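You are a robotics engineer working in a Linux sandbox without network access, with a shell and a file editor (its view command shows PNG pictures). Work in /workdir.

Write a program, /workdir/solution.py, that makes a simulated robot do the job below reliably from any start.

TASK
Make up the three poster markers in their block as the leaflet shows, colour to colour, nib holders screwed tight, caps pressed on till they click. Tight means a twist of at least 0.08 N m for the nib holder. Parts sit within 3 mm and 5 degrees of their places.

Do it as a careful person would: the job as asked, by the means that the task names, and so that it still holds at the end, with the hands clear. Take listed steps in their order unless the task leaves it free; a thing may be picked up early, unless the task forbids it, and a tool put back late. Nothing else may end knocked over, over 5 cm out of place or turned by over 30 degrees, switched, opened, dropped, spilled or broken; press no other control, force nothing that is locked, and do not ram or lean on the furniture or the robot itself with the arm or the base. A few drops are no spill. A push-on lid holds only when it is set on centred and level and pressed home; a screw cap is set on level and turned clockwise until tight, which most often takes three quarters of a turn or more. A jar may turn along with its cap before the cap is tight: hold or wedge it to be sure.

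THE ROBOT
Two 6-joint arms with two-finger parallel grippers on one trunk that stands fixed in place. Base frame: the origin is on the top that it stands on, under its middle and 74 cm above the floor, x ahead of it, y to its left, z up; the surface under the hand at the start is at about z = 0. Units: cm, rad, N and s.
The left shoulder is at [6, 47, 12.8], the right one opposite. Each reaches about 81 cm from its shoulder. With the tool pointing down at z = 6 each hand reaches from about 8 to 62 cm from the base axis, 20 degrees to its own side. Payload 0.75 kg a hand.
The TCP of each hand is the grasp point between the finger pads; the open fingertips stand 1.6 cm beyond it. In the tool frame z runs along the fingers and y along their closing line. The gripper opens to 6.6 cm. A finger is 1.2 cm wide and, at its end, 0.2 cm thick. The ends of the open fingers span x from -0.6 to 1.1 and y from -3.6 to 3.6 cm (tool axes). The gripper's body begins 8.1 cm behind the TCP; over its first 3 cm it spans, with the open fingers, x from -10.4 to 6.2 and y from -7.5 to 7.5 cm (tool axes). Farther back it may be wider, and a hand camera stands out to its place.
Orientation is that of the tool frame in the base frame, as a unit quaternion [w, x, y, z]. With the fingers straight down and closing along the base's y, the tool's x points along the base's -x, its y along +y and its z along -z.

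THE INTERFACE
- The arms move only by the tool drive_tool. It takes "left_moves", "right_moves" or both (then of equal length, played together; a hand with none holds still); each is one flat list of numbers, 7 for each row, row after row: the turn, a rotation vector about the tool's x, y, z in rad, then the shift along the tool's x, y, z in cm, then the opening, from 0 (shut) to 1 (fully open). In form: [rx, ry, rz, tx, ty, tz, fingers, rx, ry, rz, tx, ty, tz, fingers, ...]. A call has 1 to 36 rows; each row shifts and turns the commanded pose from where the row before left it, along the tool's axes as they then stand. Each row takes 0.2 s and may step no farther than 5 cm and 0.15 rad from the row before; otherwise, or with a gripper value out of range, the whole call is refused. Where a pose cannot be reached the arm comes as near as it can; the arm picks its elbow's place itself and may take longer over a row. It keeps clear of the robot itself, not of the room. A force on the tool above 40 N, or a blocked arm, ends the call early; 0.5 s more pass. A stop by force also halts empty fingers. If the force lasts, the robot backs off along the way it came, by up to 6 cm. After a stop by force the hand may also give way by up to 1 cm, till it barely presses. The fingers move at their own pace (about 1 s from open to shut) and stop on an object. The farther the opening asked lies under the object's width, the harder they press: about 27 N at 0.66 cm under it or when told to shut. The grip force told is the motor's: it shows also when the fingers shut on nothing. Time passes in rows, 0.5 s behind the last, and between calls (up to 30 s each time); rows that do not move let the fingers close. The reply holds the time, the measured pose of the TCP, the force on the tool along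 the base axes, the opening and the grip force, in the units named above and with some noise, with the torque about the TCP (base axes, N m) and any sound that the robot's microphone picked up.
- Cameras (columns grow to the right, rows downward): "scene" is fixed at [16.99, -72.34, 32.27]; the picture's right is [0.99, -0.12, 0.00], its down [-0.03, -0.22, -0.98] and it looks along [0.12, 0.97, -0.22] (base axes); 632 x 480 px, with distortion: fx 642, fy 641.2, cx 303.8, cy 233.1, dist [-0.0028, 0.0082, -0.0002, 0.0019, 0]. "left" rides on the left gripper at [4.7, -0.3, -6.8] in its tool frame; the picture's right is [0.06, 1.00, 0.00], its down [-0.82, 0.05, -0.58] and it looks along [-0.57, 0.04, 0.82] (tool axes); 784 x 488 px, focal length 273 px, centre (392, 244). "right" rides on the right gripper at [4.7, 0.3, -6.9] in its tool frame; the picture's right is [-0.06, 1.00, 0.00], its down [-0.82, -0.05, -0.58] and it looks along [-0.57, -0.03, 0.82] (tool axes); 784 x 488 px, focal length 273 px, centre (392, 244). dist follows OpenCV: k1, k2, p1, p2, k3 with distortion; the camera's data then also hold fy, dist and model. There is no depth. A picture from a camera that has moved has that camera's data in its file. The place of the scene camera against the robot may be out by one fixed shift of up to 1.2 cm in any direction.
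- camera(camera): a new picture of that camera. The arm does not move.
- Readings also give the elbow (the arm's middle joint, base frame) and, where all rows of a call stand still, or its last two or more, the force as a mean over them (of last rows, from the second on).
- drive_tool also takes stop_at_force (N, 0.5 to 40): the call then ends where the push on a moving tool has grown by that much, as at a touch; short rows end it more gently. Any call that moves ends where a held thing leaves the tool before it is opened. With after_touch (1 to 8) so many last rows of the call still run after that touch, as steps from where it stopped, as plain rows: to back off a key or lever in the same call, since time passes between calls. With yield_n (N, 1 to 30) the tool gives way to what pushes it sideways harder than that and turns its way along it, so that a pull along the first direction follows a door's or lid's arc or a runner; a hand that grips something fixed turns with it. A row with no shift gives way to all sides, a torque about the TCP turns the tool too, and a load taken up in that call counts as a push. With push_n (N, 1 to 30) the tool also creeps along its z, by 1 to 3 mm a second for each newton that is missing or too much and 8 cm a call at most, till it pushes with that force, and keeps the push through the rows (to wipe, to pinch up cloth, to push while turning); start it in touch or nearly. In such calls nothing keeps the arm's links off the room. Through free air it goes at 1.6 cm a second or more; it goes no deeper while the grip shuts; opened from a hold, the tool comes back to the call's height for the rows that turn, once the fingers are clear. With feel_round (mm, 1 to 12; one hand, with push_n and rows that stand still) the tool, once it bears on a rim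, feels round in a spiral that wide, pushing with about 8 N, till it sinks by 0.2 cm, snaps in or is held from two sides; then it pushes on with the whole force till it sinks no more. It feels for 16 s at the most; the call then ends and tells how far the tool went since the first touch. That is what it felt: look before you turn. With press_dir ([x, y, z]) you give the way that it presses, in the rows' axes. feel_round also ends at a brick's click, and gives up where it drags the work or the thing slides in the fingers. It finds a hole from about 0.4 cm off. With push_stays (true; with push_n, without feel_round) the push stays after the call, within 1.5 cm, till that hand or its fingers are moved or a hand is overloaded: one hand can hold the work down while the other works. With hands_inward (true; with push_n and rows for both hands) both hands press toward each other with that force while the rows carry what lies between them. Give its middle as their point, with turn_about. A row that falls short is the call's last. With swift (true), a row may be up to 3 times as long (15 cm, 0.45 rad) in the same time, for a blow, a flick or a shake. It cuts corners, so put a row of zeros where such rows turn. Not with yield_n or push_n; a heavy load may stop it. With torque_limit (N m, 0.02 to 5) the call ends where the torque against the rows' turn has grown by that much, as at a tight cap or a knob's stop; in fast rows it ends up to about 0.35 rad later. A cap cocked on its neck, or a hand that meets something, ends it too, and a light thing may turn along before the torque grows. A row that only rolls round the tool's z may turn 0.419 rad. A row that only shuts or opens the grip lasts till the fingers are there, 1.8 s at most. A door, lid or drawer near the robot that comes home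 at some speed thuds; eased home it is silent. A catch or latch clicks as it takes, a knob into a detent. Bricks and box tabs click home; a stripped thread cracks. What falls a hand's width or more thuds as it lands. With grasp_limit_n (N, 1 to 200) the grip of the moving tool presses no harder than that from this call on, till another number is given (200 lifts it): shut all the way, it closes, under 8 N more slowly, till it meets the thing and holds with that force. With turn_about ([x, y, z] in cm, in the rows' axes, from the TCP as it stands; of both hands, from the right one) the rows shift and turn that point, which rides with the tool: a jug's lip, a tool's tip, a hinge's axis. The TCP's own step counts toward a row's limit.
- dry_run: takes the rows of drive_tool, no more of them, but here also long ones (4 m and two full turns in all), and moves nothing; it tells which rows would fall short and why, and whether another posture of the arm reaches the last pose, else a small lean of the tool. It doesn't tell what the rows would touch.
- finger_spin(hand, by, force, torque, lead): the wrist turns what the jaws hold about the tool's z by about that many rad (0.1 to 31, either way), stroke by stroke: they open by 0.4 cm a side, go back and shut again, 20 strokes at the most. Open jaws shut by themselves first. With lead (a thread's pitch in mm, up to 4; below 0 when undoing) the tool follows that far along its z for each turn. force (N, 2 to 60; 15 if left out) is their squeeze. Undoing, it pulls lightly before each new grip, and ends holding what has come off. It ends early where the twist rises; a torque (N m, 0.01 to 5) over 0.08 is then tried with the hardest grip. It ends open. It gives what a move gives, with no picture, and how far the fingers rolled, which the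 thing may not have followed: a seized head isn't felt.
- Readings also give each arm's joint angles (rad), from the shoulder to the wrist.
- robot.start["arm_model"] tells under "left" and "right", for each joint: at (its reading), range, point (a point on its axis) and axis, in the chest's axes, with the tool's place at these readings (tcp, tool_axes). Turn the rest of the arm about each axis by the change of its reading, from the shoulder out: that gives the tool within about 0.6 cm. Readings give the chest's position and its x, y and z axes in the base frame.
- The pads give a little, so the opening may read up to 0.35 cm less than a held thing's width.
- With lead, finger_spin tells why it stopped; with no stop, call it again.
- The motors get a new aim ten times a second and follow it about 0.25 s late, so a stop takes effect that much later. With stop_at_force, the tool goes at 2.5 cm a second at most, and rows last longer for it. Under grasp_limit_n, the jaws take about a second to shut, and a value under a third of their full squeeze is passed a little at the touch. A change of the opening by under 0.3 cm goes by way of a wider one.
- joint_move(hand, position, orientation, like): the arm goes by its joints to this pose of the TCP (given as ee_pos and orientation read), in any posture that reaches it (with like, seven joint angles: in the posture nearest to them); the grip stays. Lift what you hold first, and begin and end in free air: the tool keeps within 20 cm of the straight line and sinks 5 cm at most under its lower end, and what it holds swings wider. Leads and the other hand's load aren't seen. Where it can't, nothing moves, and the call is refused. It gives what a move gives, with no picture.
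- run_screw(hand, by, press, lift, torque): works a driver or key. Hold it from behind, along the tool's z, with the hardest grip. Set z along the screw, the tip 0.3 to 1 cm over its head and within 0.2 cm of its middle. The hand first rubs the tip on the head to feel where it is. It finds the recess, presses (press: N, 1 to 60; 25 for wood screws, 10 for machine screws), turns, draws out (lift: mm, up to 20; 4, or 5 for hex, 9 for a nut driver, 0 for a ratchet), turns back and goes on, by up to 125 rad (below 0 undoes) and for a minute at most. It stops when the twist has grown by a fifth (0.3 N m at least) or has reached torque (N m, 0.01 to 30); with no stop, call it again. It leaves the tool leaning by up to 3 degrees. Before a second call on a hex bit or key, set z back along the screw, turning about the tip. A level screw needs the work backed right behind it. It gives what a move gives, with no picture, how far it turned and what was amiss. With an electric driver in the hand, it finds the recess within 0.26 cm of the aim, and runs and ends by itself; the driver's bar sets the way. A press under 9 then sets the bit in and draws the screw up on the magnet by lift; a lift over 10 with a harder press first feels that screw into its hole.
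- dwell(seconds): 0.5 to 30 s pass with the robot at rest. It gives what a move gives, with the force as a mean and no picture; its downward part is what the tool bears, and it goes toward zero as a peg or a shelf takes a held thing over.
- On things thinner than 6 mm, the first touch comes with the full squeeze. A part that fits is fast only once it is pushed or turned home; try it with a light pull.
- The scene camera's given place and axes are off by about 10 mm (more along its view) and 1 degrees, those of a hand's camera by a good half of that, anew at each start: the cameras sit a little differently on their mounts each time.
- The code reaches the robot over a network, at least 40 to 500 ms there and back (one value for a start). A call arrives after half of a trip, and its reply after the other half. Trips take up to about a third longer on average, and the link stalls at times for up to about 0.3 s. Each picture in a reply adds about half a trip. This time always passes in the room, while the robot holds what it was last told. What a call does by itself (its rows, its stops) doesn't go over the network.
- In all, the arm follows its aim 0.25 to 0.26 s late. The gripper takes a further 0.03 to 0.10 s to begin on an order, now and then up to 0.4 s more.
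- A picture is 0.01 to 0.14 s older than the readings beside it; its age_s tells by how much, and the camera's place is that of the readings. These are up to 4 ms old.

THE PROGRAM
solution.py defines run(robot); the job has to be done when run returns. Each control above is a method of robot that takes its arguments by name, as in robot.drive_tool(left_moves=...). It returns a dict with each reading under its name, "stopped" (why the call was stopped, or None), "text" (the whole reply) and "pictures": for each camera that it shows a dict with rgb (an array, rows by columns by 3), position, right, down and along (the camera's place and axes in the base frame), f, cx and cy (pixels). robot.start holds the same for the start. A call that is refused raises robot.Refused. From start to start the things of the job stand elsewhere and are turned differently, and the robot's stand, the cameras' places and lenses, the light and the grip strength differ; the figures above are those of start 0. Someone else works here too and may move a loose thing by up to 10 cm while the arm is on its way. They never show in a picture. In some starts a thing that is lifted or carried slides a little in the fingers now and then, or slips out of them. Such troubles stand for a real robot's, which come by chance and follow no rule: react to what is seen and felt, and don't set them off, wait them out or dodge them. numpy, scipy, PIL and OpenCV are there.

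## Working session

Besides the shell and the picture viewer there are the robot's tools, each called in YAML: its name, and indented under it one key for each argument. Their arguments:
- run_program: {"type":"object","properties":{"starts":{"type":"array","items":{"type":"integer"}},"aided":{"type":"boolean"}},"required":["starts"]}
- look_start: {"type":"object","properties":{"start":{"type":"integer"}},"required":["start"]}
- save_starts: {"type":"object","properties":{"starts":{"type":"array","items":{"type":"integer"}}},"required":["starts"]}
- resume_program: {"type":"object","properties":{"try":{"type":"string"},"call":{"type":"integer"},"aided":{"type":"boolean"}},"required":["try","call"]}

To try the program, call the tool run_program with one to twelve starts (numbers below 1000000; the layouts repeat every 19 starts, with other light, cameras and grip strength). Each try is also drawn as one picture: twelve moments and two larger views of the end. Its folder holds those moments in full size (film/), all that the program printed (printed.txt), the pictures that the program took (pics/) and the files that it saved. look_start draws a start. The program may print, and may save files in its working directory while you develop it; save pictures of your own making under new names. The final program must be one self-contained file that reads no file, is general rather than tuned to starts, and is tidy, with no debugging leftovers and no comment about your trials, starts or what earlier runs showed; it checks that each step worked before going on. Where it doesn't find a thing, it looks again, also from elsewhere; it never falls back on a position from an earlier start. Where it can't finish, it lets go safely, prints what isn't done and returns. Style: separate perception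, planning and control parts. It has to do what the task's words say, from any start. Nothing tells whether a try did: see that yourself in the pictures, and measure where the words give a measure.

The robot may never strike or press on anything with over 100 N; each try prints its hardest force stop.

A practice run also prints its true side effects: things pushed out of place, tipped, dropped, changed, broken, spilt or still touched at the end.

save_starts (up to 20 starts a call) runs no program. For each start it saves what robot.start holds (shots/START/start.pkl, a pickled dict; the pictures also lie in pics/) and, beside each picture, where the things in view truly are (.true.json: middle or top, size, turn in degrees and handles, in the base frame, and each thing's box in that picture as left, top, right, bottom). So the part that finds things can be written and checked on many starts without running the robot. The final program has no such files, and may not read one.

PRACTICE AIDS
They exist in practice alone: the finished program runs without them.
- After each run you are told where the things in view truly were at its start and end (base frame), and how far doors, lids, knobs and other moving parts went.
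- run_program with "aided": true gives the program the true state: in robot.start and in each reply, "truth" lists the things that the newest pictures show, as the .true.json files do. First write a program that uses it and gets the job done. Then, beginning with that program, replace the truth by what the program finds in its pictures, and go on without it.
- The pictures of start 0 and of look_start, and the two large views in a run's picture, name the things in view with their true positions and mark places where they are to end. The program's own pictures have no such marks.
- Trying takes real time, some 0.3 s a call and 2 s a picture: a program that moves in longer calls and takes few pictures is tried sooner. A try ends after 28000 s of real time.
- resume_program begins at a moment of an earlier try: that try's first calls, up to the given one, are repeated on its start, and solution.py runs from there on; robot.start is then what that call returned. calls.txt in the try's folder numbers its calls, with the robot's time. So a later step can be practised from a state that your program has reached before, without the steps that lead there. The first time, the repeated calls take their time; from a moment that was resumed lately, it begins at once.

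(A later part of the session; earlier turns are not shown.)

```bash
cd /workdir; cat src/c_shapes.py src/d_finding.py
```

```text
# ======================================================================
# Perception: the shapes of the parts and of the fingers
# ======================================================================

BLOCK_SIZE = np.array([20.0, 8.0, 3.4])
SOCKET_PITCH, SOCKET_WIDTH, SOCKET_FLOOR = 6.2, 2.34, 0.8
HOLDER_SIZE = np.array([14.0, 6.0, 4.0])
HOLDER_PITCH, HOLDER_FLOOR = 4.5, 0.6
TAG_Y, TAG_SIZE = -2.71, (2.81, 1.41)
LEAFLET_LEAN, LEAFLET_LENGTH = 29 * DEG, 31.0
FULL_OPENING = 6.6


def box_corners(low, high):
    return np.array([[x, y, z] for x in (low[0], high[0]) for y in (low[1], high[1])
                     for z in (low[2], high[2])], float)


def tag_centre(slot):
    return np.array([slot * SOCKET_PITCH, TAG_Y, BLOCK_SIZE[2] + 0.04])


def block_outline(empty=(-1, 0, 1)):
    outline = Outline().rectangle(BLOCK_SIZE[2] * Z, BLOCK_SIZE[:2], "white", 20, 0.6, 0.04)
    for slot in (-1, 0, 1):
        outline.rectangle(tag_centre(slot), TAG_SIZE, "tint", 7)
        if slot in empty:
            outline.rectangle(np.array([slot * SOCKET_PITCH, 0, BLOCK_SIZE[2]]), (SOCKET_WIDTH,) * 2, "dark")
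    return outline


def finger_outline(width):
    """The three straight edges that each finger shows to its camera, in the tool frame."""
    outline = Outline()
    for side in (-1, 1):
        def at(x, y, z):
            return np.array([x, side * (width / 2 + y), z])
        outline.line(at(-0.096, -0.014, 1.6), at(-1.935, 0.509, -3.507), -side * Y, "dark", 24, trim=0.04)
        outline.line(at(-0.096, -0.014, 1.6), at(0.906, -0.014, 1.604), -side * Y, "dark", 6, trim=0.2)
        outline.line(at(0.906, 0.165, 1.604), at(1.573, 1.63, -1.694), X, "dark", 20, trim=0.05)
    return outline


def finger_hulls(width):
    """Convex pieces that together cover the fingers, in the tool frame."""
    tip = [[-0.1, 0, 1.6], [0.9, 0, 1.6], [0.9, 0.2, 1.6], [-0.1, 0.2, 1.6], [1.6, 0.3, -1.7], [1.6, 1.65, -1.7],
           [-1.95, 0.5, -3.5], [-1.95, 2.2, -3.5]]
    bow = [[1.6, 0.3, -1.7], [1.6, 1.65, -1.7], [-1.95, 0.5, -3.5], [-2.3, 0.6, -5.2], [-2.3, 2.6, -5.2],
           [2.0, 0.5, -3.2], [2.0, 2.3, -3.2], [2.7, 0.6, -4.3], [2.7, 2.4, -4.3], [2.7, 0.7, -5.4], [2.7, 2.6, -5.4]]
    return [(np.array(piece) + width / 2 * Y) * [1, side, 1] for piece in (tip, bow) for side in (-1, 1)]


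class Turned:
    """A solid of revolution: (radius, height, material of the face that follows) from the bottom up.

    Its patches are bits of its surface: place, normal, area and whether it is white there.
    """

    def __init__(self, profile):
        self.profile = profile
        self.r, self.z = np.array([p[:2] for p in profile], float).T
        self.height, self.radius = self.z.max(), self.r.max()
        wide = self.z[self.r == self.radius].max()
        self.pieces = [(0, wide, 0, self.radius), (wide, self.height, 0, self.r[self.r < self.radius].max())]
        patches = []
        for (r0, z0, material), (r1, z1, _) in zip(profile, profile[1:]):
            length = np.hypot(r1 - r0, z1 - z0)
            count = int(np.ceil(length / 0.8))
            for share in (np.arange(count) + 0.5) / count if material else ():
                r, z = r0 + share * (r1 - r0), z0 + share * (z1 - z0)
                for turn in np.arange(12) * np.pi / 6:
                    out = np.array([np.cos(turn), np.sin(turn), 0])
                    normal = ((z1 - z0) * out - (r1 - r0) * Z) / length
                    patches.append([*(r * out + z * Z), *normal, r * length / count * np.pi / 6, material == "white"])
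        self.patches = np.array(patches)

    def hulls(self):
        ring = np.linspace(0, 2 * np.pi, 16, endpoint=False)
        rings = [np.c_[r * np.cos(ring), r * np.sin(ring), np.full(16, z)] for r, z in zip(self.r, self.z)]
        return [np.vstack(pair) for pair in zip(rings, rings[1:])]

    def in_sight(self, points, eye):
        probes = points[:, None] + unit(eye - points)[:, None] * np.geomspace(0.12, 9, 22)[None, :, None]
        limit = np.interp(probes[..., 2], self.z + 1e-6 * np.arange(len(self.z)), self.r, left=-1, right=-1)
        return ~(np.hypot(probes[..., 0], probes[..., 1]) < limit - 0.02).any(1)

    def outline(self, eye, colour, white="white"):
        """The edges that an eye at this place in the solid's frame can see."""
        outline = Outline()
        ring = np.linspace(0, 2 * np.pi, 28, endpoint=False) + heading(eye)
        radial = np.c_[np.cos(ring), np.sin(ring), 0 * ring]
        slopes = unit(np.c_[np.diff(self.r), np.diff(self.z)])
        materials = [{"colour": colour, "white": white}.get(p[2]) for p in self.profile[:-1]]

        def facing(face, points):
            normals = slopes[face, 1] * radial - slopes[face, 0] * Z
            return np.sum(normals * unit(eye - points), 1)

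        def add(points, tangents, outward, material, keep):
            keep = keep & self.in_sight(points, eye)
            if material:
                outline.add(points[keep], tangents[keep], outward[keep], material)

        for k in range(1, len(self.r) - 1):
            points, tangents = self.r[k] * radial + self.z[k] * Z, np.cross(Z, radial)
            below, above = facing(k - 1, points), facing(k, points)
            up, down = (s * (slopes[j, 0] * radial + slopes[j, 1] * Z) for s, j in ((1, k - 1), (-1, k)))
            if slopes[k - 1, 0] * slopes[k, 1] - slopes[k - 1, 1] * slopes[k, 0] > 0:
                add(points, tangents, up, materials[k - 1], (below > 0.1) & (above < 0))
                add(points, tangents, down, materials[k], (above > 0.1) & (below < 0))
            if materials[k - 1] != materials[k] and colour in materials[k - 1:k + 1]:
                add(points, tangents, up if materials[k - 1] == colour else down, colour, (below > 0.1) & (above > 0.1))
        for k, (dr, dz) in enumerate(slopes):
            length = np.hypot(self.r[k + 1] - self.r[k], self.z[k + 1] - self.z[k])
            cosine = (dz * self.r[k] + dr * (eye[2] - self.z[k])) / max(dz * np.hypot(*eye[:2]), 1e-9)
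            if length < 0.25 or abs(cosine) > 0.98:
                continue
            count = int(np.clip(length / 0.25, 2, 24))
            share = (np.arange(count)[:, None] + 0.5) / count
            for turn in heading(eye) + np.arccos(cosine) * np.array([-1, 1]):
                out = np.array([np.cos(turn), np.sin(turn), 0])
                along = np.tile(dr * out + dz * Z, (count, 1))
                add(self.r[k] * out + self.z[k] * Z + share * length * along, along,
                    np.tile(dz * out - dr * Z, (count, 1)), materials[k], np.ones(count, bool))
        return outline


class Barrel:
    """A square tube with rounded edges and a threaded neck on top."""

    def __init__(self, half, rounding, shoulder, neck):
        self.half, self.rounding, self.shoulder, self.neck = half, rounding, shoulder, neck
        self.height, self.radius = neck.height, half
        self.pieces = [(0, shoulder, half, 0), (shoulder, neck.height, 0, neck.radius)]
        sides = [[*(half * out + across * np.cross(Z, out) + z * Z), *out, 0.75, 0] for out in (X, Y, -X, -Y)
                 for across in (-0.7, 0, 0.7) for z in np.arange(0.5, shoulder, 1.0)]
        foot = [[x, y, 0, 0, 0, -1, 1.0, 0] for x in (-0.5, 0.5) for y in (-0.5, 0.5)]
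        self.patches = np.vstack([sides, foot, neck.patches])

    def in_sight(self, points, eye):
        body = solid(pose(self.shoulder / 2 * Z), (self.half, self.half, self.shoulder / 2))
        return ~Room([body]).hides(points, eye, -0.05)

    def hulls(self):
        return [box_corners((-self.half, -self.half, 0), (self.half, self.half, self.shoulder))] + self.neck.hulls()

    def outline(self, eye, colour):
        outline, middle = Outline(), self.shoulder / 2 * Z
        core = np.array([self.half, self.half, self.shoulder / 2]) - self.rounding
        for k in range(3):
            along, u, v = np.roll(np.eye(3), -k, 0)
            for a, b in ((-1, -1), (-1, 1), (1, -1), (1, 1)):
                point = middle + (a * u + b * v) * core
                normal = unit(np.cross(along, eye - point))
                normal *= np.sign(normal @ (a * u + b * v))
                if a * (normal @ u) >= 0 and b * (normal @ v) >= 0:
                    point = point + self.rounding * normal
                    outline.line(point - along * core, point + along * core, normal, colour,
                                 26 if k == 2 else 7, trim=0.02 if k == 2 else 0.05)
        if eye[2] > self.shoulder + 1:
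            ring = heading(eye) + np.linspace(-1.25, 1.25, 21)
            radial = np.c_[np.cos(ring), np.sin(ring), 0 * ring]
            outline.add(self.neck.radius * radial + self.shoulder * Z, np.cross(Z, radial), Z, colour)
        return outline.include(self.neck.outline(eye, colour).without(lambda points: ~self.in_sight(points, eye)))


BARREL = Barrel(1.1, 0.15, 9.25, Turned([(0.9, 9.25, "white"), (0.9, 10.2, "white"), (0.78, 10.2, None), (0, 10.2, None)]))
CARTRIDGE = Turned([(0, 0, "colour"), (0.625, 0, "colour"), (0.625, 9.85, "colour"), (0.625, 10.2, "white"),
                    (0.625, 11.2, "white"), (0.52, 11.5, "white"), (0, 11.5, None)])
NIB_HOLDER = Turned([(0, 0, "colour"), (1.2, 0, "colour"), (1.2, 3.1, "colour"), (0.8, 3.1, "white"), (0.8, 3.7, "white"),
                     (0.55, 4.2, "white"), (0.38, 4.2, "colour"), (0.38, 4.9, "colour"), (0.2, 5.3, "colour"), (0, 5.3, None)])
CAP = Turned([(0, 0, "colour"), (1.125, 0, "colour"), (1.125, 3.1, "colour"), (1.05, 3.2, "colour"), (0, 3.2, None)])
NECK_TOP = SOCKET_FLOOR + BARREL.height
SHAPES = {"barrel": BARREL, "cartridge": CARTRIDGE, "nib holder": NIB_HOLDER, "cap": CAP}


def part_solids(shape, frame):
    return [solid(frame @ pose((low + high) / 2 * Z), (half, half, (high - low) / 2), rounding)
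            for low, high, half, rounding in shape.pieces]


# ======================================================================
# Perception: finding the fingers, the block and the parts in pictures
# ======================================================================

def level_pose(x, y, yaw=0.0, z=0.0):
    return pose((x, y, z), rot(yaw * Z))


def levelled(frame):
    return level_pose(*frame[:2, 3], heading(frame[:3, 0]))


def lying_pose(shape, middle, yaw):
    axis = np.array([np.cos(yaw), np.sin(yaw), 0])
    return pose(np.r_[middle[:2], shape.radius] - shape.height / 2 * axis, np.c_[-Z, np.cross(axis, -Z), axis])


def settled(seen, resting):
    """The pose seen, with the height and the slope of a pose that rests on its support."""
    yaw = heading(seen[:3, 2]) - heading(resting[:3, 2]) if abs(resting[2, 2]) < 0.5 else swing(resting[:3, 0], seen[:3, 0], Z)
    return pose(np.r_[seen[:2, 3], resting[2, 3]], rot(yaw * Z) @ resting[:3, :3])


def fit_mount(pictures, given, near=None):
    """The camera's true pose on the tool, from (picture, finger opening) pairs."""
    sights = [(View(picture, np.eye(4)), None) for picture, _ in pictures]
    outlines = [finger_outline(width) for _, width in pictures]

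    def attempt(x, reaches):
        return Fit(sights, lambda y: inv(given @ twist(y)), lambda eye, k: outlines[k],
                   [0.5, 0.5, 1.2, 0.012, 0.012, 0.012], reaches, x)

    best = None if near is None else attempt(untwist(inv(given) @ near), (4, 2))
    for shift in [(0, 0, 0)] + [(a, b, c) for c in (0, -1.2, 1.2) for a in (0, -0.6, 0.6) for b in (0.6, -0.6, 0)]:
        if best is not None and best.share > 0.88:
            break
        fit = attempt(np.r_[shift, 0, 0, 0], (24, 16, 10, 6, 3, 2))
        best = fit if best is None or fit.share > best.share else best
    return inv(best.pose), best.share


def fit_block(view, guess, hidden, empty, level=False):
    """The block's pose, free or kept about level on the table; None if too little of it shows."""
    outline = block_outline(empty)
    spread = [1.5, 1.5, 0.12, 0.008, 0.008, 0.1] if level else [3, 3, 3, 0.15, 0.15, 0.15]
    fit = Fit([(view, hidden)], lambda x: guess @ twist(x), lambda eye, k: outline, spread, (20, 14) * level + (9, 6, 4, 2, 2))
    upright = angle(fit.pose[:3, 2], Z) < 12 * DEG and abs(fit.pose[2, 3]) < 4.5
    return fit if upright and fit.count > 40 and fit.share > 0.65 else None


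def find_tags(view, hidden):
    """Coloured patches of about a tag's size that lie on white."""
    tags = []
    for colour in COLOURS:
        for blob in view.blobs((view.layer(colour) > 0.5) & ~hidden, 14):
            centre = blob.mean(0)
            size = cv2.minAreaRect(np.float32(view.on_level(blob, BLOCK_SIZE[2])[:, :2]))[1]
            rim = cv2.convexHull(np.int32(blob))[:, 0] - centre
            rim = centre + rim + 3.5 * unit(rim)
            if 1.5 < max(size) < 4.4 and 0.6 < min(size) < 2.4 and view.lookup(view.layer("white"), rim).mean() > 0.45:
                tags.append((colour, centre))
    return tags


def find_block(view, hidden, empty=(-1, 0, 1), cover=None):
    """Searches the whole picture for the block; cover(pose) gives the pixels that its markers hide."""
    tags, eye, best = find_tags(view, hidden), view.camera[:3, 3], None
    for i, (colour_a, a) in enumerate(tags):
        for colour_b, b in tags[:i]:
            pa, pb = view.on_level(a, BLOCK_SIZE[2]), view.on_level(b, BLOCK_SIZE[2])
            for slot_a, slot_b in ((-1, 0), (0, 1), (0, -1), (1, 0), (-1, 1), (1, -1)):
                scale = SOCKET_PITCH * abs(slot_b - slot_a) / max(norm(pb - pa), 1e-6)
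                if colour_a == colour_b or not 0.78 < scale < 1.28:
                    continue
                rotation = rot(Z * heading((pb - pa) * (slot_b - slot_a)))
                guess = pose(eye + scale * (pa - eye) - rotation @ tag_centre(slot_a), rotation)
                fit = fit_block(view, guess, hidden | cover(guess) if cover else hidden, empty)
                if fit and (best is None or fit.count > best.count):
                    best = fit
                if best and best.share > 0.85 and best.count > 120:
                    return best
    return best


def read_tags(view, block, hidden):
    """The colour of each tag that shows, by slot."""
    seen = {}
    for slot in (-1, 0, 1):
        uv = view.project(apply(block, tag_centre(slot) + np.outer(np.linspace(-0.9, 0.9, 7), X)))
        uv = uv[view.inside(uv) & ~view.lookup(hidden, uv)]
        for colour in COLOURS:
            if len(uv) >= 4 and view.lookup(view.layer(colour), uv).mean() > 0.7:
                seen[slot] = colour
    return seen
```

```bash
cd /workdir; cat src/e_scene.py src/f_planning.py
```

```text
# ======================================================================
# Perception: what stands where
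# ======================================================================

ALL_PARTS = [(kind, colour) for kind in SHAPES for colour in COLOURS]
SURE = 0.5


class Part:
    """One piece of a marker; its frame has its origin at the foot and z along its axis."""

    def __init__(self, kind, colour, frame):
        self.kind, self.colour, self.frame, self.shape = kind, colour, frame, SHAPES[kind]
        self.placed, self.fast, self.score = False, False, 0.0

    def __str__(self):
        return f"{self.colour} {self.kind}"

    @property
    def key(self):
        return self.kind, self.colour

    @property
    def middle(self):
        return apply(self.frame, self.shape.height / 2 * Z)

    @property
    def upright(self):
        return bool(self.frame[2, 2] > 0.5)

    @property
    def in_holder(self):
        return self.kind == "cartridge" and self.upright and not self.placed

    def at(self, frame):
        return Part(self.kind, self.colour, frame)

    def solids(self):
        return part_solids(self.shape, self.frame)

    def outline(self, view, room):
        """The edges that a view can show of the part, in the part's frame."""
        eye = view.camera[:3, 3]
        return self.shape.outline(apply(inv(self.frame), eye), self.colour).without(
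            lambda points: room.hides(apply(self.frame, points), eye))


class Scene:
    """The block, the parts whose places are known, and the other things on the table."""

    def __init__(self, fixed):
        self.fixed, self.clutter = fixed, []
        self.block, self.holder = None, None
        self.slots, self.parts = {}, {}

    def room(self, *without):
        solids = self.fixed + self.clutter
        for frame, size in ((self.block, BLOCK_SIZE), (self.holder, HOLDER_SIZE)):
            if frame is not None:
                solids = solids + [solid(frame @ pose(size[2] / 2 * Z), size / 2)]
        return Room(solids + [s for part in self.parts.values() if part not in without for s in part.solids()])

    def missing(self):
        return [key for key in ALL_PARTS if key not in self.parts]

    def forget(self, part):
        self.parts.pop(part.key, None)

    def marker(self, colour):
        """The parts of one colour that are in their places, from the barrel up."""
        return [part for kind in SHAPES for part in [self.parts.get((kind, colour))] if part and part.placed]

    def empty_slots(self):
        return [slot for colour, slot in self.slots.items() if not self.marker(colour)]

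    def axis(self, colour):
        """The frame on the table's level whose z is the axis of a marker."""
        return self.block @ pose(self.slots[colour] * SOCKET_PITCH * X)

    def place(self, part, height):
        part.placed, part.frame = True, self.axis(part.colour) @ pose(height * Z)
        self.parts[part.key] = part

    def move_block(self, block):
        self.block = levelled(block)
        for part in self.parts.values():
            if part.placed:
                self.place(part, part.frame[2, 3])

    def behind_markers(self, view, block):
        """The pixels that the markers hide if the block is at this pose."""
        hulls = [apply(part.frame, hull) for part in self.parts.values() if part.placed for hull in part.shape.hulls()]
        return view.cover(hulls, block @ inv(self.block))

    def sight_block(self, view, guess):
        """The fit of the block near a guess, or None if it is not there."""
        hidden = view.hidden | self.behind_markers(view, guess)
        fit = fit_block(view, guess, hidden, self.empty_slots(), level=True)
        return fit if fit and all(self.slots[c] == slot for slot, c in read_tags(view, fit.pose, hidden).items()) else None

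    def seek_block(self, views):
        """Finds the block anew, wherever it stands; tells whether it was found."""
        fits = [self.sight_block(view, self.block) for view in views]
        if not any(fits):
            rough = [find_block(view, view.hidden, self.empty_slots(), lambda at: self.behind_markers(view, at)) for view in views]
            fits = [self.sight_block(view, levelled(fit.pose)) for view, fit in zip(views, rough) if fit]
        if any(fits):
            self.move_block(max(filter(None, fits), key=lambda fit: fit.share * fit.count).pose)
        return any(fits)

    def seek_parts(self, views, held):
        """Finds the loose parts anew, on the table or else on the block or the holder."""
        loose = [part for part in self.parts.values() if not part.placed and part not in held]
        for view in views:
            view.hidden = view.hidden | self.behind_markers(view, self.block)
        holder, self.holder = self.holder, None
        room = self.room(*loose, *held)
        found = find_parts(views, [part.key for part in loose] + self.missing(), room)
        moved = {key: part for key, part in found.items() if part.score > (0.9 if key in self.parts else SURE)
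                 and not (key in self.parts and alike(part, self.parts[key]))}
        self.parts.update(moved)
        self.holder = holder_pose(self.parts.values(), holder) if any(part.in_holder for part in moved.values()) else holder
        if self.missing():
            found = find_parts(views, self.missing(), self.room(*held), (BLOCK_SIZE[2], HOLDER_SIZE[2]))
            self.parts.update({key: part for key, part in found.items() if part.score > SURE and self.borne(part)})

    def borne(self, part):
        """Whether something lies right under a part."""
        return self.room(part).distances(part.middle[None] - (part.shape.height / 2 if part.upright else part.shape.radius) * Z).min() < 0.5


def fit_loose(view, part, room, reaches=(14, 10, 6, 4, 2), stray=(0.8, 0.8, 0.2)):
    """Fits a part that rests on the table or in the holder."""
    frame, middle, outline = part.frame, part.middle, part.outline(view, room)
    lean = 0.025 if part.in_holder else 0.008
    return Fit([(view, view.hidden)], lambda x: shifted(turned(frame, x[3:], middle), x[:3]), lambda eye, k: outline,
               [*stray, lean, lean, 0.15], reaches)


def fit_held(view, part, tool, grasp):
    """Fits a part between the fingers; grasp is its last known pose in the tool frame.

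    A cartridge's foot mirrors its surroundings and its head lies in the shade, so any edge counts there.
    """
    def attempt(outline, reaches, x=None, lean=0.1):
        return Fit([(view, view.fingers)], lambda y: tool @ twist(y) @ grasp, lambda eye, k: outline,
                   [0.3, 0.05, 0.3, 0.04, lean, 0.04], reaches, x)

    eye = apply(inv(tool @ grasp), view.camera[:3, 3])
    coloured = part.shape.outline(eye, part.colour)
    if part.kind != "cartridge":
        return attempt(coloured, (14, 10, 6, 4, 2), lean=0.015 if part.kind == "cap" else 0.1)
    middle = coloured.without(lambda points: np.abs(points[:, 2] - 7.6) > 2.65)
    x = attempt(middle, (20, 14, 10, 6, 4, 2), lean=0.003).x
    ends = part.shape.outline(eye, "any", "any").without(lambda points: np.abs(points[:, 2] - 7.6) < 2.65)
    foot = ends.without(lambda points: points[:, 2] > 0)
    whole = middle.include(ends).include(foot).include(foot)
    fits = [attempt(whole, (3, 2, 2), x + [0, 0, 0, 0, lean, 0]) for lean in np.arange(-4, 5) * 1.2 * DEG]
    return max(fits, key=lambda fit: fit.share - abs(fit.x[4]))


def fit_marker(view, scene, colour, axis, stray=0.5, held=None):
    """Fits the axis of a marker, as far as that is made up, starting from a guess."""
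    marker, top, outline = scene.marker(colour), pose(NECK_TOP * Z), Outline()
    room, eye = scene.room(held, *marker), apply(inv(axis), view.camera[:3, 3])
    for k, part in enumerate(marker):
        if part.kind != "cartridge":
            lift = part.frame[2, 3]
            shown = Outline().include(part.shape.outline(eye - lift * Z, colour), lift)
            for upper in marker[k + 1:]:
                foot = upper.frame[2, 3] * Z
                shown = shown.without(lambda points: ~upper.shape.in_sight(points - foot, eye - foot))
            outline.include(shown.without(lambda points: room.hides(apply(axis, points), view.camera[:3, 3])))
    return Fit([(view, view.hidden)], lambda x: axis @ top @ twist(x) @ inv(top), lambda eye, k: outline,
               [stray, stray, 0.1, 0.008, 0.008, 0.04], (16, 12) * (stray > 0.3) + (8, 5, 3, 2))


def table_tint(views):
    """The colour of the table, as one camera shows it."""
    grid = np.stack(np.meshgrid(np.arange(10, 42.0), np.arange(-30, 40.0), [0.0]), -1).reshape(-1, 3)
    levels = np.vstack([view.lookup(view.levels(), uv[shown]) for view in views for uv, shown in [view.shows(grid)]])
    return np.median(-np.diff(levels, axis=1), 0)


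def leaning_board(cells):
    """The solid for a leaflet that stands on these cells of the table, facing the robot."""
    ys = np.unique(cells[:, 1])
    front = np.array([[cells[cells[:, 1] == y, 0].min(), y] for y in ys])
    slopes = [(b[0] - a[0]) / (b[1] - a[1]) for a, b in zip(front, front[12:])]
    frame = level_pose(0, 0, -np.arctan(np.median(slopes)) if slopes else 0.0)
    x, y = (front @ frame[:2, :2]).T
    along = y[np.abs(x - np.median(x)) < 1.5]
    foot = frame @ pose((np.median(x) - 0.7, (along.min() + along.max()) / 2, 0), rot(LEAFLET_LEAN * Y))
    return solid(foot @ pose((7, 0, LEAFLET_LENGTH / 2)), (7, np.ptp(along) / 2 + 1, LEAFLET_LENGTH / 2))


def find_clutter(views, known):
    """Solids for the bulky things that are not in the known room: all that no view sees the table through."""
    step = 0.5
    grid = np.stack(np.meshgrid(np.arange(0, 68, step), np.arange(-56, 56, step), np.arange(9.0), indexing="ij"), -1)
    seen, free = np.zeros((2, *grid.shape[:3]), bool)
    for view in views:
        uv, shown = view.shows(grid)
        shown &= np.linalg.norm(grid - view.camera[:3, 3], axis=-1) < 65
        seen |= shown
        free |= shown & (view.lookup(cv2.erode(view.layer("table"), np.ones((3, 3))), uv) > 0.5)
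    heights, cells = np.cumprod(~free, 2).sum(2) * seen[..., 0], grid[:, :, 0]
    apart = known.distances(cells.reshape(-1, 3) + Z).min(0).reshape(heights.shape) > 2.0
    bulky = cv2.morphologyEx(np.uint8(apart & (heights > 4)), cv2.MORPH_OPEN, cv2.getStructuringElement(cv2.MORPH_ELLIPSE, (7, 7)))
    count, labels = cv2.connectedComponents(bulky)
    solids = []
    for k in range(1, count):
        mine = cells[labels == k][:, :2]
        if mine[:, 0].max() > 62 and mine[:, 0].min() > 30:
            solids.append(leaning_board(mine))
        else:
            (x, y), size, turn = cv2.minAreaRect(np.float32(mine))
            height = min(np.percentile(heights[labels == k], 25) - 0.5, 8)
            solids.append(solid(level_pose(x, y, turn * DEG), (size[0] / 2 + 0.5, size[1] / 2 + 0.5, height)))
    return solids


def paint(view, part, room):
    """How well the picture's colours fit a part, from 0 to 1, and how much of the part is in sight."""
    eye = view.camera[:3, 3]
    local, patches = apply(inv(part.frame), eye), part.shape.patches
    facing = np.sum(patches[:, 3:6] * unit(local - patches[:, :3]), 1)
    patches, area = patches[facing > 0.1], (facing ** 2 * patches[:, 6])[facing > 0.1]
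    area = area * part.shape.in_sight(patches[:, :3], local)
    points, white = apply(part.frame, patches[:, :3]), patches[:, 7] > 0
    uv, shown = view.shows(points)
    weight = area * shown * ~room.hides(points, eye)
    tinted = weight[~white] @ view.lookup(view.layer(part.colour), uv[~white]) / max(weight[~white].sum(), 1e-6)
    whitened = (weight[white] @ view.lookup(view.layer("white"), uv[white]) + 0.035) / (weight[white].sum() + 0.15)
    fits = tinted * (0.3 + 0.7 * ramp(whitened, 0.1, 0.75)) if part.kind != "cap" else tinted
    return float(fits), float(weight.sum() / max(area.sum(), 1e-6))


def guesses(view, blob, kind, colour, floors):
    """Ways in which a part of this kind could make a patch of colour."""
    shape = SHAPES[kind]
    tinted = shape.patches[shape.patches[:, 7] == 0]
    middle = np.average(tinted[:, 2], weights=tinted[:, 6])
    blob = blob[::max(len(blob) // 150, 1)]
    frames = []
    for floor in floors:
        spots = view.on_level(blob, floor + shape.radius)[:, :2]
        main = heading(np.linalg.eigh(np.cov(spots.T))[1][:, 1])
        for yaw in main + np.arange(0, 2 * np.pi, np.pi if shape.height > 8 else np.pi / 4):
            centre = spots.mean(0) + (shape.height / 2 - middle) * np.array([np.cos(yaw), np.sin(yaw)])
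            frames.append(shifted(lying_pose(shape, centre, yaw), floor * Z))
        if kind != "cartridge":
            spot = view.on_level(blob, floor + middle).mean(0)
            frames += [level_pose(*spot[:2], yaw, floor) for yaw in ((0, 0.5, 1.0) if kind == "barrel" else (0,))]
    if kind == "cartridge":
        outward = view.on_level(blob, 0) - view.camera[:3, 3]
        top = blob[np.argsort(np.linalg.norm(outward, axis=1))[-max(len(blob) // 8, 1):]].mean(0)
        frames += [level_pose(*view.on_level(uv, z)[:2], 0, HOLDER_FLOOR) for uv, z in ((top, 10.0), (blob.mean(0), 7.5))]
    return [Part(kind, colour, frame) for frame in frames]


def sightings(view, wanted, room, floors=(0.0,)):
    """Everything in one view that may be a wanted (kind, colour), as (score, part, how exact)."""
    def around(part):
        return room.plus([solid(pose(part.frame[:3, 3] * [1, 1, 0]), (2, 2, HOLDER_SIZE[2]))]) if part.in_holder else room

    def looks(part, blob):
        fits, share = paint(view, part, around(part))
        covered = view.lookup(view.cover(part.shape.hulls(), part.frame, 1), blob).mean()
        return fits * covered * ramp(share, 0.2, 0.5) * (1.0 if part.upright != (part.kind == "barrel") else 0.8)

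    found, eye = [], view.camera[:3, 3]
    for colour in {colour for _, colour in wanted}:
        for blob in view.blobs((view.layer(colour) > 0.5) & ~view.hidden, 40):
            spot = view.on_level(blob.mean(0), 4.5)
            if norm(spot - eye) > 55 or room.hides(view.on_level(blob[::len(blob) // 20], 7.0), eye).all():
                continue
            ranked = []
            for kind in [kind for kind, c in wanted if c == colour]:
                options = [(looks(part, blob), part) for part in guesses(view, blob, kind, colour, floors)
                           if -2 < part.middle[0] < 62 and abs(part.middle[1]) < 56]
                for upright in (True, False):
                    ranked += sorted((o for o in options if o[1].upright == upright), key=lambda o: -o[0])[:2 - upright]
            for score, part in sorted(ranked, key=lambda o: -o[0])[:4]:
                if score > 0.15:
                    fit = fit_loose(view, part, around(part), (6, 4, 2), (1.2, 1.2, 0.03))
                    part.frame = fit.pose
                    score = fit.share * looks(part, blob) * ramp(fit.count, 5, 20)
                    if score > 0.2:
                        found.append((score, part, 1 / norm(part.middle - eye) ** 2))
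< truncated lines 293-372 >
...(1.6 - z), thick)])


def hand_balls(*openings):
    finger = np.vstack([FINGER + opening / 2 * Y for opening in openings])
    return np.vstack([HAND_BODY, balls(finger, 0.3), balls(finger * [1, -1, 1], 0.3)])


def part_balls(shape, frame):
    """Balls that fill a part, in the frame that the part's pose is given in."""
    heights = np.linspace(shape.radius, shape.height - shape.radius, 7)
    return balls(apply(frame, np.outer(heights, Z)), shape.radius + 0.2)


def arm_solids(chain, q):
    tool, joints, _ = chain.frames(q)
    boxes = HAND_BOXES + (((-2.6, -6, -7.6), (2.9, 6, 1.6)), ((-4, -4, -23), (4, 4, -14)))
    return ([solid(tool @ pose(np.add(a, b) / 2), np.subtract(b, a) / 2 + 1.5) for a, b in boxes]
            + [rod(joints[1], joints[2], 7.5), rod(joints[2], joints[4], 6)])


def robot_solids(chains):
    mast = [rod(0 * Z, 5 * Z, 5.0), rod(0 * Z, 12 * Z, 3.6), rod(10 * Z, np.array([-12.0, 0, 55]), 3.5)]
    feet = [chain.shoulder * [1, 1, 0] for chain in chains]
    return mast + [rod(foot, foot + height * Z, radius) for foot in feet for height, radius in ((1.5, 10.5), (17, 7.0))]


def posture(chain, tool):
    """Joint angles for a pose, clear of the joints' ends and of a straight wrist, or None."""
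    for q in chain.postures(tool):
        if q[4] > 0.25 and q[2] > 0.2 and chain.margin(q) > 0.07:
            return q
    return None


def strain(q):
    """How awkward a posture is."""
    return 2.5 * max(0.6 - q[2], 0) + 4 * max(0.6 - q[4], q[4] - 1.9, 0) + 0.15 * abs(q[3]) + 0.05 * abs(q[5]) + 0.3 * max(q[2] - 2.2, 0)


def crowding(clearance):
    return 3.0 * max(1 - clearance / 1.3, 0) ** 2


def home_posture(chain):
    side = np.sign(chain.shoulder[1])
    return posture(chain, tool_pose(chain.shoulder * [1, 1, 0] + [22, -6 * side, 29], -0.25 * side, 15 * DEG))


def joint_steps(chain, a, b, spacing):
    ends = [chain.frames(q)[0] for q in (a, (a + b) / 2, b)]
    length = sum(norm(v[:3, 3] - u[:3, 3]) + 14 * norm(rotvec(inv(u) @ v)) for u, v in zip(ends, ends[1:]))
    count = int(max(length, 10 * np.abs(b - a).max()) / spacing) + 1
    return [a + (b - a) * k / count for k in range(1, count + 1)], length


def route(chain, start, goal, room, hand):
    """Joint waypoints from one posture to another that keep clear of everything, or None."""
    def raised(q, lift):
        tool = chain.forward(q)
        inward = unit((chain.shoulder - tool[:3, 3]) * [1, 1, 0])
        for pull in (0, 0.5, 1.0) if lift else ():
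            found = posture(chain, shifted(tool, lift * (Z + pull * inward)))
            if found is not None and np.abs(found - q).max() < 1.6:
                return [found]
        return []

    ends = [(chain.forward(q)[:3, 3], room.arm_clearance(chain, q, hand)) for q in (start, goal)]
    known = {}

    def free(a, b):
        key = (a.tobytes(), b.tobytes())
        if key not in known:
            steps = joint_steps(chain, a, b, 1.6)[0]
            known[key] = all(room.arm_clearance(chain, q, hand) > min(2.0, *(
                gap - 0.15 + 0.12 * norm(chain.forward(q)[:3, 3] - at) for at, gap in ends)) for q in steps[::3] + steps)
        return known[key]

    home = home_posture(chain)
    lifts = (0, 4, 9, 16)
    outs, ins = [raised(start, lift) for lift in lifts], [raised(goal, lift) for lift in lifts]
    middles = [[]] + [[q] for q in raised((start + goal) / 2, 8) + raised((start + goal) / 2, 16)] + [[home]]
    middles += [[np.r_[home[:3], start[3:]], np.r_[home[:3], goal[3:]]]]
    middles += [[np.r_[start[0], home[1:3], start[3:]], np.r_[goal[0], home[1:3], goal[3:]]]]
    ways = [[start, *a, *m, *b, goal] for a in outs for m in middles for b in ins]
    ways.sort(key=lambda way: sum(np.abs((b - a) * [3, 3, 2, 1, 1, 0.6]).sum() + 0.1 for a, b in zip(way, way[1:])))
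    return next((way[1:] for way in ways if all(free(a, b) for a, b in zip(way, way[1:]))), None)


def survey_poses(chain, further=False):
    """Tool poses high over the table from which a hand's camera sees its half of it."""
    side = np.sign(chain.shoulder[1])
    spots = FURTHER_VIEWS if further else FIRST_VIEWS
    return [tool_pose((x, side * y, z), side * azimuth * DEG, tilt * DEG) for x, y, z, azimuth, tilt in spots]


def lookout(chain, room, tool, hand, load, watched):
    """A posture beside a pose from which the camera sees past the load to some points, or None."""
    inward, options = unit((chain.shoulder - tool[:3, 3]) * [1, 1, 0]), []
    for side in (-2.8, 2.8, -1.5, 1.5):
        for back in (0, 2, 4):
            beside = shifted(tool @ pose(side * Y), back * inward)
            q = posture(chain, beside)
            clear = -1 if q is None else room.arm_clearance(chain, q, hand)
            if clear > 0.2:
                unseen = room.plus(load(beside)).hides(watched, apply(beside, CAMERA_PLACE)).mean()
                options.append((3 * unseen + 0.3 * crowding(clear) + 0.5 * strain(q) + 0.05 * back, q))
    return min(options, key=lambda option: option[0])[1] if options else None


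def sweep(chain, q, point, room, hand):
    """Postures that turn the tool clockwise about an upright axis, as far as it is free to both sides of q."""
    tool, halves = chain.forward(q), []
    for way in (1, -1):
        half = [q]
        while True:
            step = chain.inverse(turned(tool, way * len(half) * SWEEP_STEP * Z, point), half[-1])
            if (step is None or chain.margin(step) < 0.12 or min(step[2], step[4]) < 0.2
                    or np.abs(step - half[-1]).max() > 2 * SWEEP_STEP or room.arm_clearance(chain, step, hand) < 0.4):
                break
            half.append(step)
        halves.append(half)
    return halves[0][::-1] + halves[1][1:]


def nearest(path, q):
    return int(np.argmin(np.linalg.norm(np.array(path) - q, axis=1)))


class Grip:
    """A way to hold a part: how high on it, how far tilted off its axis, and with which side up."""

    def __init__(self, arm, kind, height, tilt, flipped):
        self.arm, self.kind, self.height, self.tilt, self.flipped = arm, kind, height, tilt, flipped
        pad = np.array([0.33, 0, 0.9 + 0.2 * np.sin(tilt * DEG)])
        self.tool = tool_pose(height * Z, 0, tilt * DEG) @ pose(rotation=rot(np.pi * flipped * Z)) @ pose(-pad)
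        self.width = 2 * SHAPES[kind].radius


def grips_for(arms, kind):
    return [Grip(arm, kind, height, tilt, flipped) for arm in arms for height in RULES[kind].heights for tilt in TILTS
            for flipped in (False, True) if tilt or not flipped]


class Stance:
    """One grip on a part that is at one pose."""

    def __init__(self, grip, part, opening, cost):
        self.grip, self.part, self.opening, self.cost = grip, part, opening, cost
        self.tool = part @ grip.tool


class Rest:
    """A place of a part, as all the poses that look alike, and how high it lifts to get clear of it.

    A grip costs more for each time that it is listed as having failed.
    """

    def __init__(self, kind, frame, room, rise=2.5, final=False, failed=()):
        self.kind, self.room, self.rise, self.final, self.failed = kind, room, rise, final, failed
        count = 4 if kind == "barrel" else 24
        if abs(frame[2, 2]) > 0.5:
            self.poses = [frame @ pose(rotation=rot(2 * np.pi * k / count * Z)) for k in range(count)]
        else:
            down = heading(frame[:3, :3].T @ -Z)
            self.poses = [frame @ pose(rotation=rot((down + lean) * Z)) for lean in ((0,) if count == 4 else (0, -0.3, 0.3))]
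        self.with_part = room.plus(part_solids(SHAPES[kind], frame))
        self.known = {}

    def stance(self, grip):
        if grip not in self.known:
            self.known[grip] = self.seek(grip)
        return self.known[grip]

    def seek(self, grip):
        chain, rule = grip.arm.chain, RULES[self.kind]
        extra = rule.placing(grip) if self.final else 0.3 * grip.flipped
        short, lowest = rule.short(grip) if self.final else 0.0, hand_balls(grip.width)
        if extra is None or (apply(self.poses[0] @ grip.tool, lowest[:, :3])[:, 2] - lowest[:, 3]).min() < -0.15:
            return None
        options = []
        for k, part in enumerate(self.poses):
            part = shifted(part, short * Z)
            tool = part @ grip.tool
            if tool[2, 2] > -0.45 or norm(apply(tool, -20 * Z) - chain.shoulder) > 61:
                continue
            path = [posture(chain, t) for t in (tool, backed(tool, APPROACH), shifted(tool, (self.rise - short) * Z))]
            if all(q is not None for q in path) and np.ptp(path, axis=0).max() < 1.3:
                askew = 1.0 if k and len(self.poses) == 3 else 0.0
                watched = apply(part, np.outer(grip.height + np.array([-1.3, 0, 1.0]), Z))
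                unseen = self.room.hides(watched, apply(backed(tool, APPROACH), CAMERA_PLACE), 0.5).sum()
                hardship = 8 * max(0.75 - path[2][2], 0) if self.final else 2.0 * unseen
                options.append((extra + askew + hardship + 1.5 * self.failed.count(grip) + max(map(strain, path)), part, path))
        best = None
        for cost, part, path in sorted(options, key=lambda option: option[0]):
            if best and cost >= best.cost:
                break
            for gap, penalty in ((0.5, 0),) if self.final else ((1.1, 0), (0.6, 0.8)):
                hand = hand_balls(grip.width + 2 * gap, grip.width)
                clear = self.room.arm_clearance(chain, path[0], hand, table=False)
                if clear > 0:
                    halfway = backed(part @ grip.tool, APPROACH / 2)
                    clear = min(clear, self.room.clearance(halfway, hand, table=False),
                                self.room.arm_clearance(chain, path[1], hand), self.room.arm_clearance(chain, path[2], hand))
                if clear > 0 and self.with_part.clearance(part @ grip.tool, HAND_BODY, table=False) > 0:
                    total = cost + penalty + crowding(clear) + 0.4 * crowding(self.room.clearance(part @ grip.tool, HAND_BODY))
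                    if best is None or total < best.cost:
                        best = Stance(grip, part, grip.width + 2 * gap, total)
                if clear > 1.3:
                    break
        return best


def cheapest(stances):
    return min(filter(None, stances), key=lambda stance: stance.cost, default=None)


class InHand:
    """The place of a part that is held: there is only the one grip."""

    def __init__(self, grip, frame):
        self.held = Stance(grip, frame, grip.width, 0.0)

    def stance(self, grip):
        return self.held if grip is self.held.grip else None


def free_spots(room, chains, count=3):
    """Roomy places on the table, first of all where both arms reach."""
    grid = np.stack(np.meshgrid(np.arange(10, 44, 1.5), np.arange(-27, 30, 1.5), [1.0]), -1).reshape(-1, 3)
    space = room.distances(grid).min(0)
    reach = np.max([np.linalg.norm((grid - chain.shoulder)[:, :2], axis=1) for chain in chains], 0)
    score = np.where(space > 3, np.minimum(space, 8) - 0.4 * np.maximum(reach - 54, 0), -np.inf)
    spots = []
    while len(spots) < count and score.max() > -np.inf:
        spots.append(grid[score.argmax()] * [1, 1, 0])
        score[np.linalg.norm(grid - spots[-1], axis=1) < 8] = -np.inf
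    return spots


def stopovers(kind, room, chains):
    """Where and how a part may be put down on its way, to be gripped anew, each with a cost."""
    shape, rests = SHAPES[kind], []
    for spot in free_spots(room, chains):
        frames = [(level_pose(*spot[:2], yaw), 3.0) for yaw in RULES[kind].standing_yaws]
        frames += [(lying_pose(shape, spot, k * np.pi / 6), RULES[kind].laying_cost) for k in range(12)]
        for frame, cost in frames:
            clear = room.clearance(np.eye(4), part_balls(shape, frame), table=False)
            if clear > 1.0:
                rests.append((Rest(kind, frame, room), cost + 0.2 * (4 - clear)))
    return rests


def plan_moves(start, goal, grips, between_rests):
    """The cheapest way from one rest to another: its cost and a list of (stance to pick, stance to put down), or None."""
    def move(a, b):
        ends = (b, a) if b is goal and a is not start else (a, b)
        pairs = [(a.stance(g), b.stance(g)) for g in grips if all(end.stance(g) for end in ends)]
        return min(((p.cost + q.cost, [(p, q)]) for p, q in pairs), key=lambda m: m[0], default=(np.inf, None))

    best = move(start, goal)
    if best[0] > 4:
        rests = between_rests()
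        firsts = [(rest, cost + total, moves) for rest, cost in rests if cost < best[0]
                  for total, moves in [move(start, rest)] if moves]
        for rest, cost, moves in sorted(firsts, key=lambda first: first[1]):
            if cost < best[0]:
                total, last = move(rest, goal)
                best = (cost + total, moves + last) if cost + total < best[0] else best
        if best[1] is None:
            lasts = [(rest, cost + total, moves) for rest, cost in rests for total, moves in [move(rest, goal)] if moves]
            for a, cost_a, first in sorted(firsts, key=lambda m: m[1])[:8]:
                for b, cost_b, last in sorted(lasts, key=lambda m: m[1])[:8]:
                    total, middle = move(a, b)
                    if cost_a + total + cost_b < best[0]:
                        best = (cost_a + total + cost_b, first + middle + last)
    return best


class Rule:
    """What sets one kind of part apart when it is put in its place.

    Its foot goes in at the height mouth, rests at the height foot and is fast at the height home. A grip
    is tilted by most degrees at most, and costs per_degree for each degree away from the best tilt.
    """

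    def __init__(self, mouth, foot, home, heights, best, most, per_degree, standing_yaws=(0,), laying_cost=5.0):
        self.mouth, self.foot, self.home, self.heights = mouth, foot, home, heights
        self.best, self.most, self.per_degree = best, most, per_degree
        self.standing_yaws, self.laying_cost = standing_yaws, laying_cost

    def short(self, grip):
        """How far above its end the fingers have to let the part go."""
        return max(self.mouth + 1.5 - grip.height - self.foot, 0.0) if grip.kind == "cartridge" else 0.0

    def placing(self, grip):
        """The cost of setting the part in with a grip, or None if the camera could not watch its foot."""
        x, _, z = inv(grip.tool)[:3, 3]
        if grip.flipped or grip.tilt > self.most or x > 4.9 + 0.12 * z:
            return None
        return abs(grip.tilt - self.best) * self.per_degree + 0.3 * self.short(grip)


RULES = {"barrel": Rule(BLOCK_SIZE[2], SOCKET_FLOOR, SOCKET_FLOOR, (4.6,), 24, 60, 0.03, (0, np.pi / 6, np.pi / 3), 3.2),
         "cartridge": Rule(NECK_TOP, 1.25, 1.25, (10.7, 9.0, 7.0, 6.0), 24, 52, 0.05, ()),
         "nib holder": Rule(12.75, 10.65, 10.05, (1.8,), 0, 52, 0.15),
         "cap": Rule(15.35, 13.25, 13.1, (1.9,), 0, 52, 0.1)}
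```

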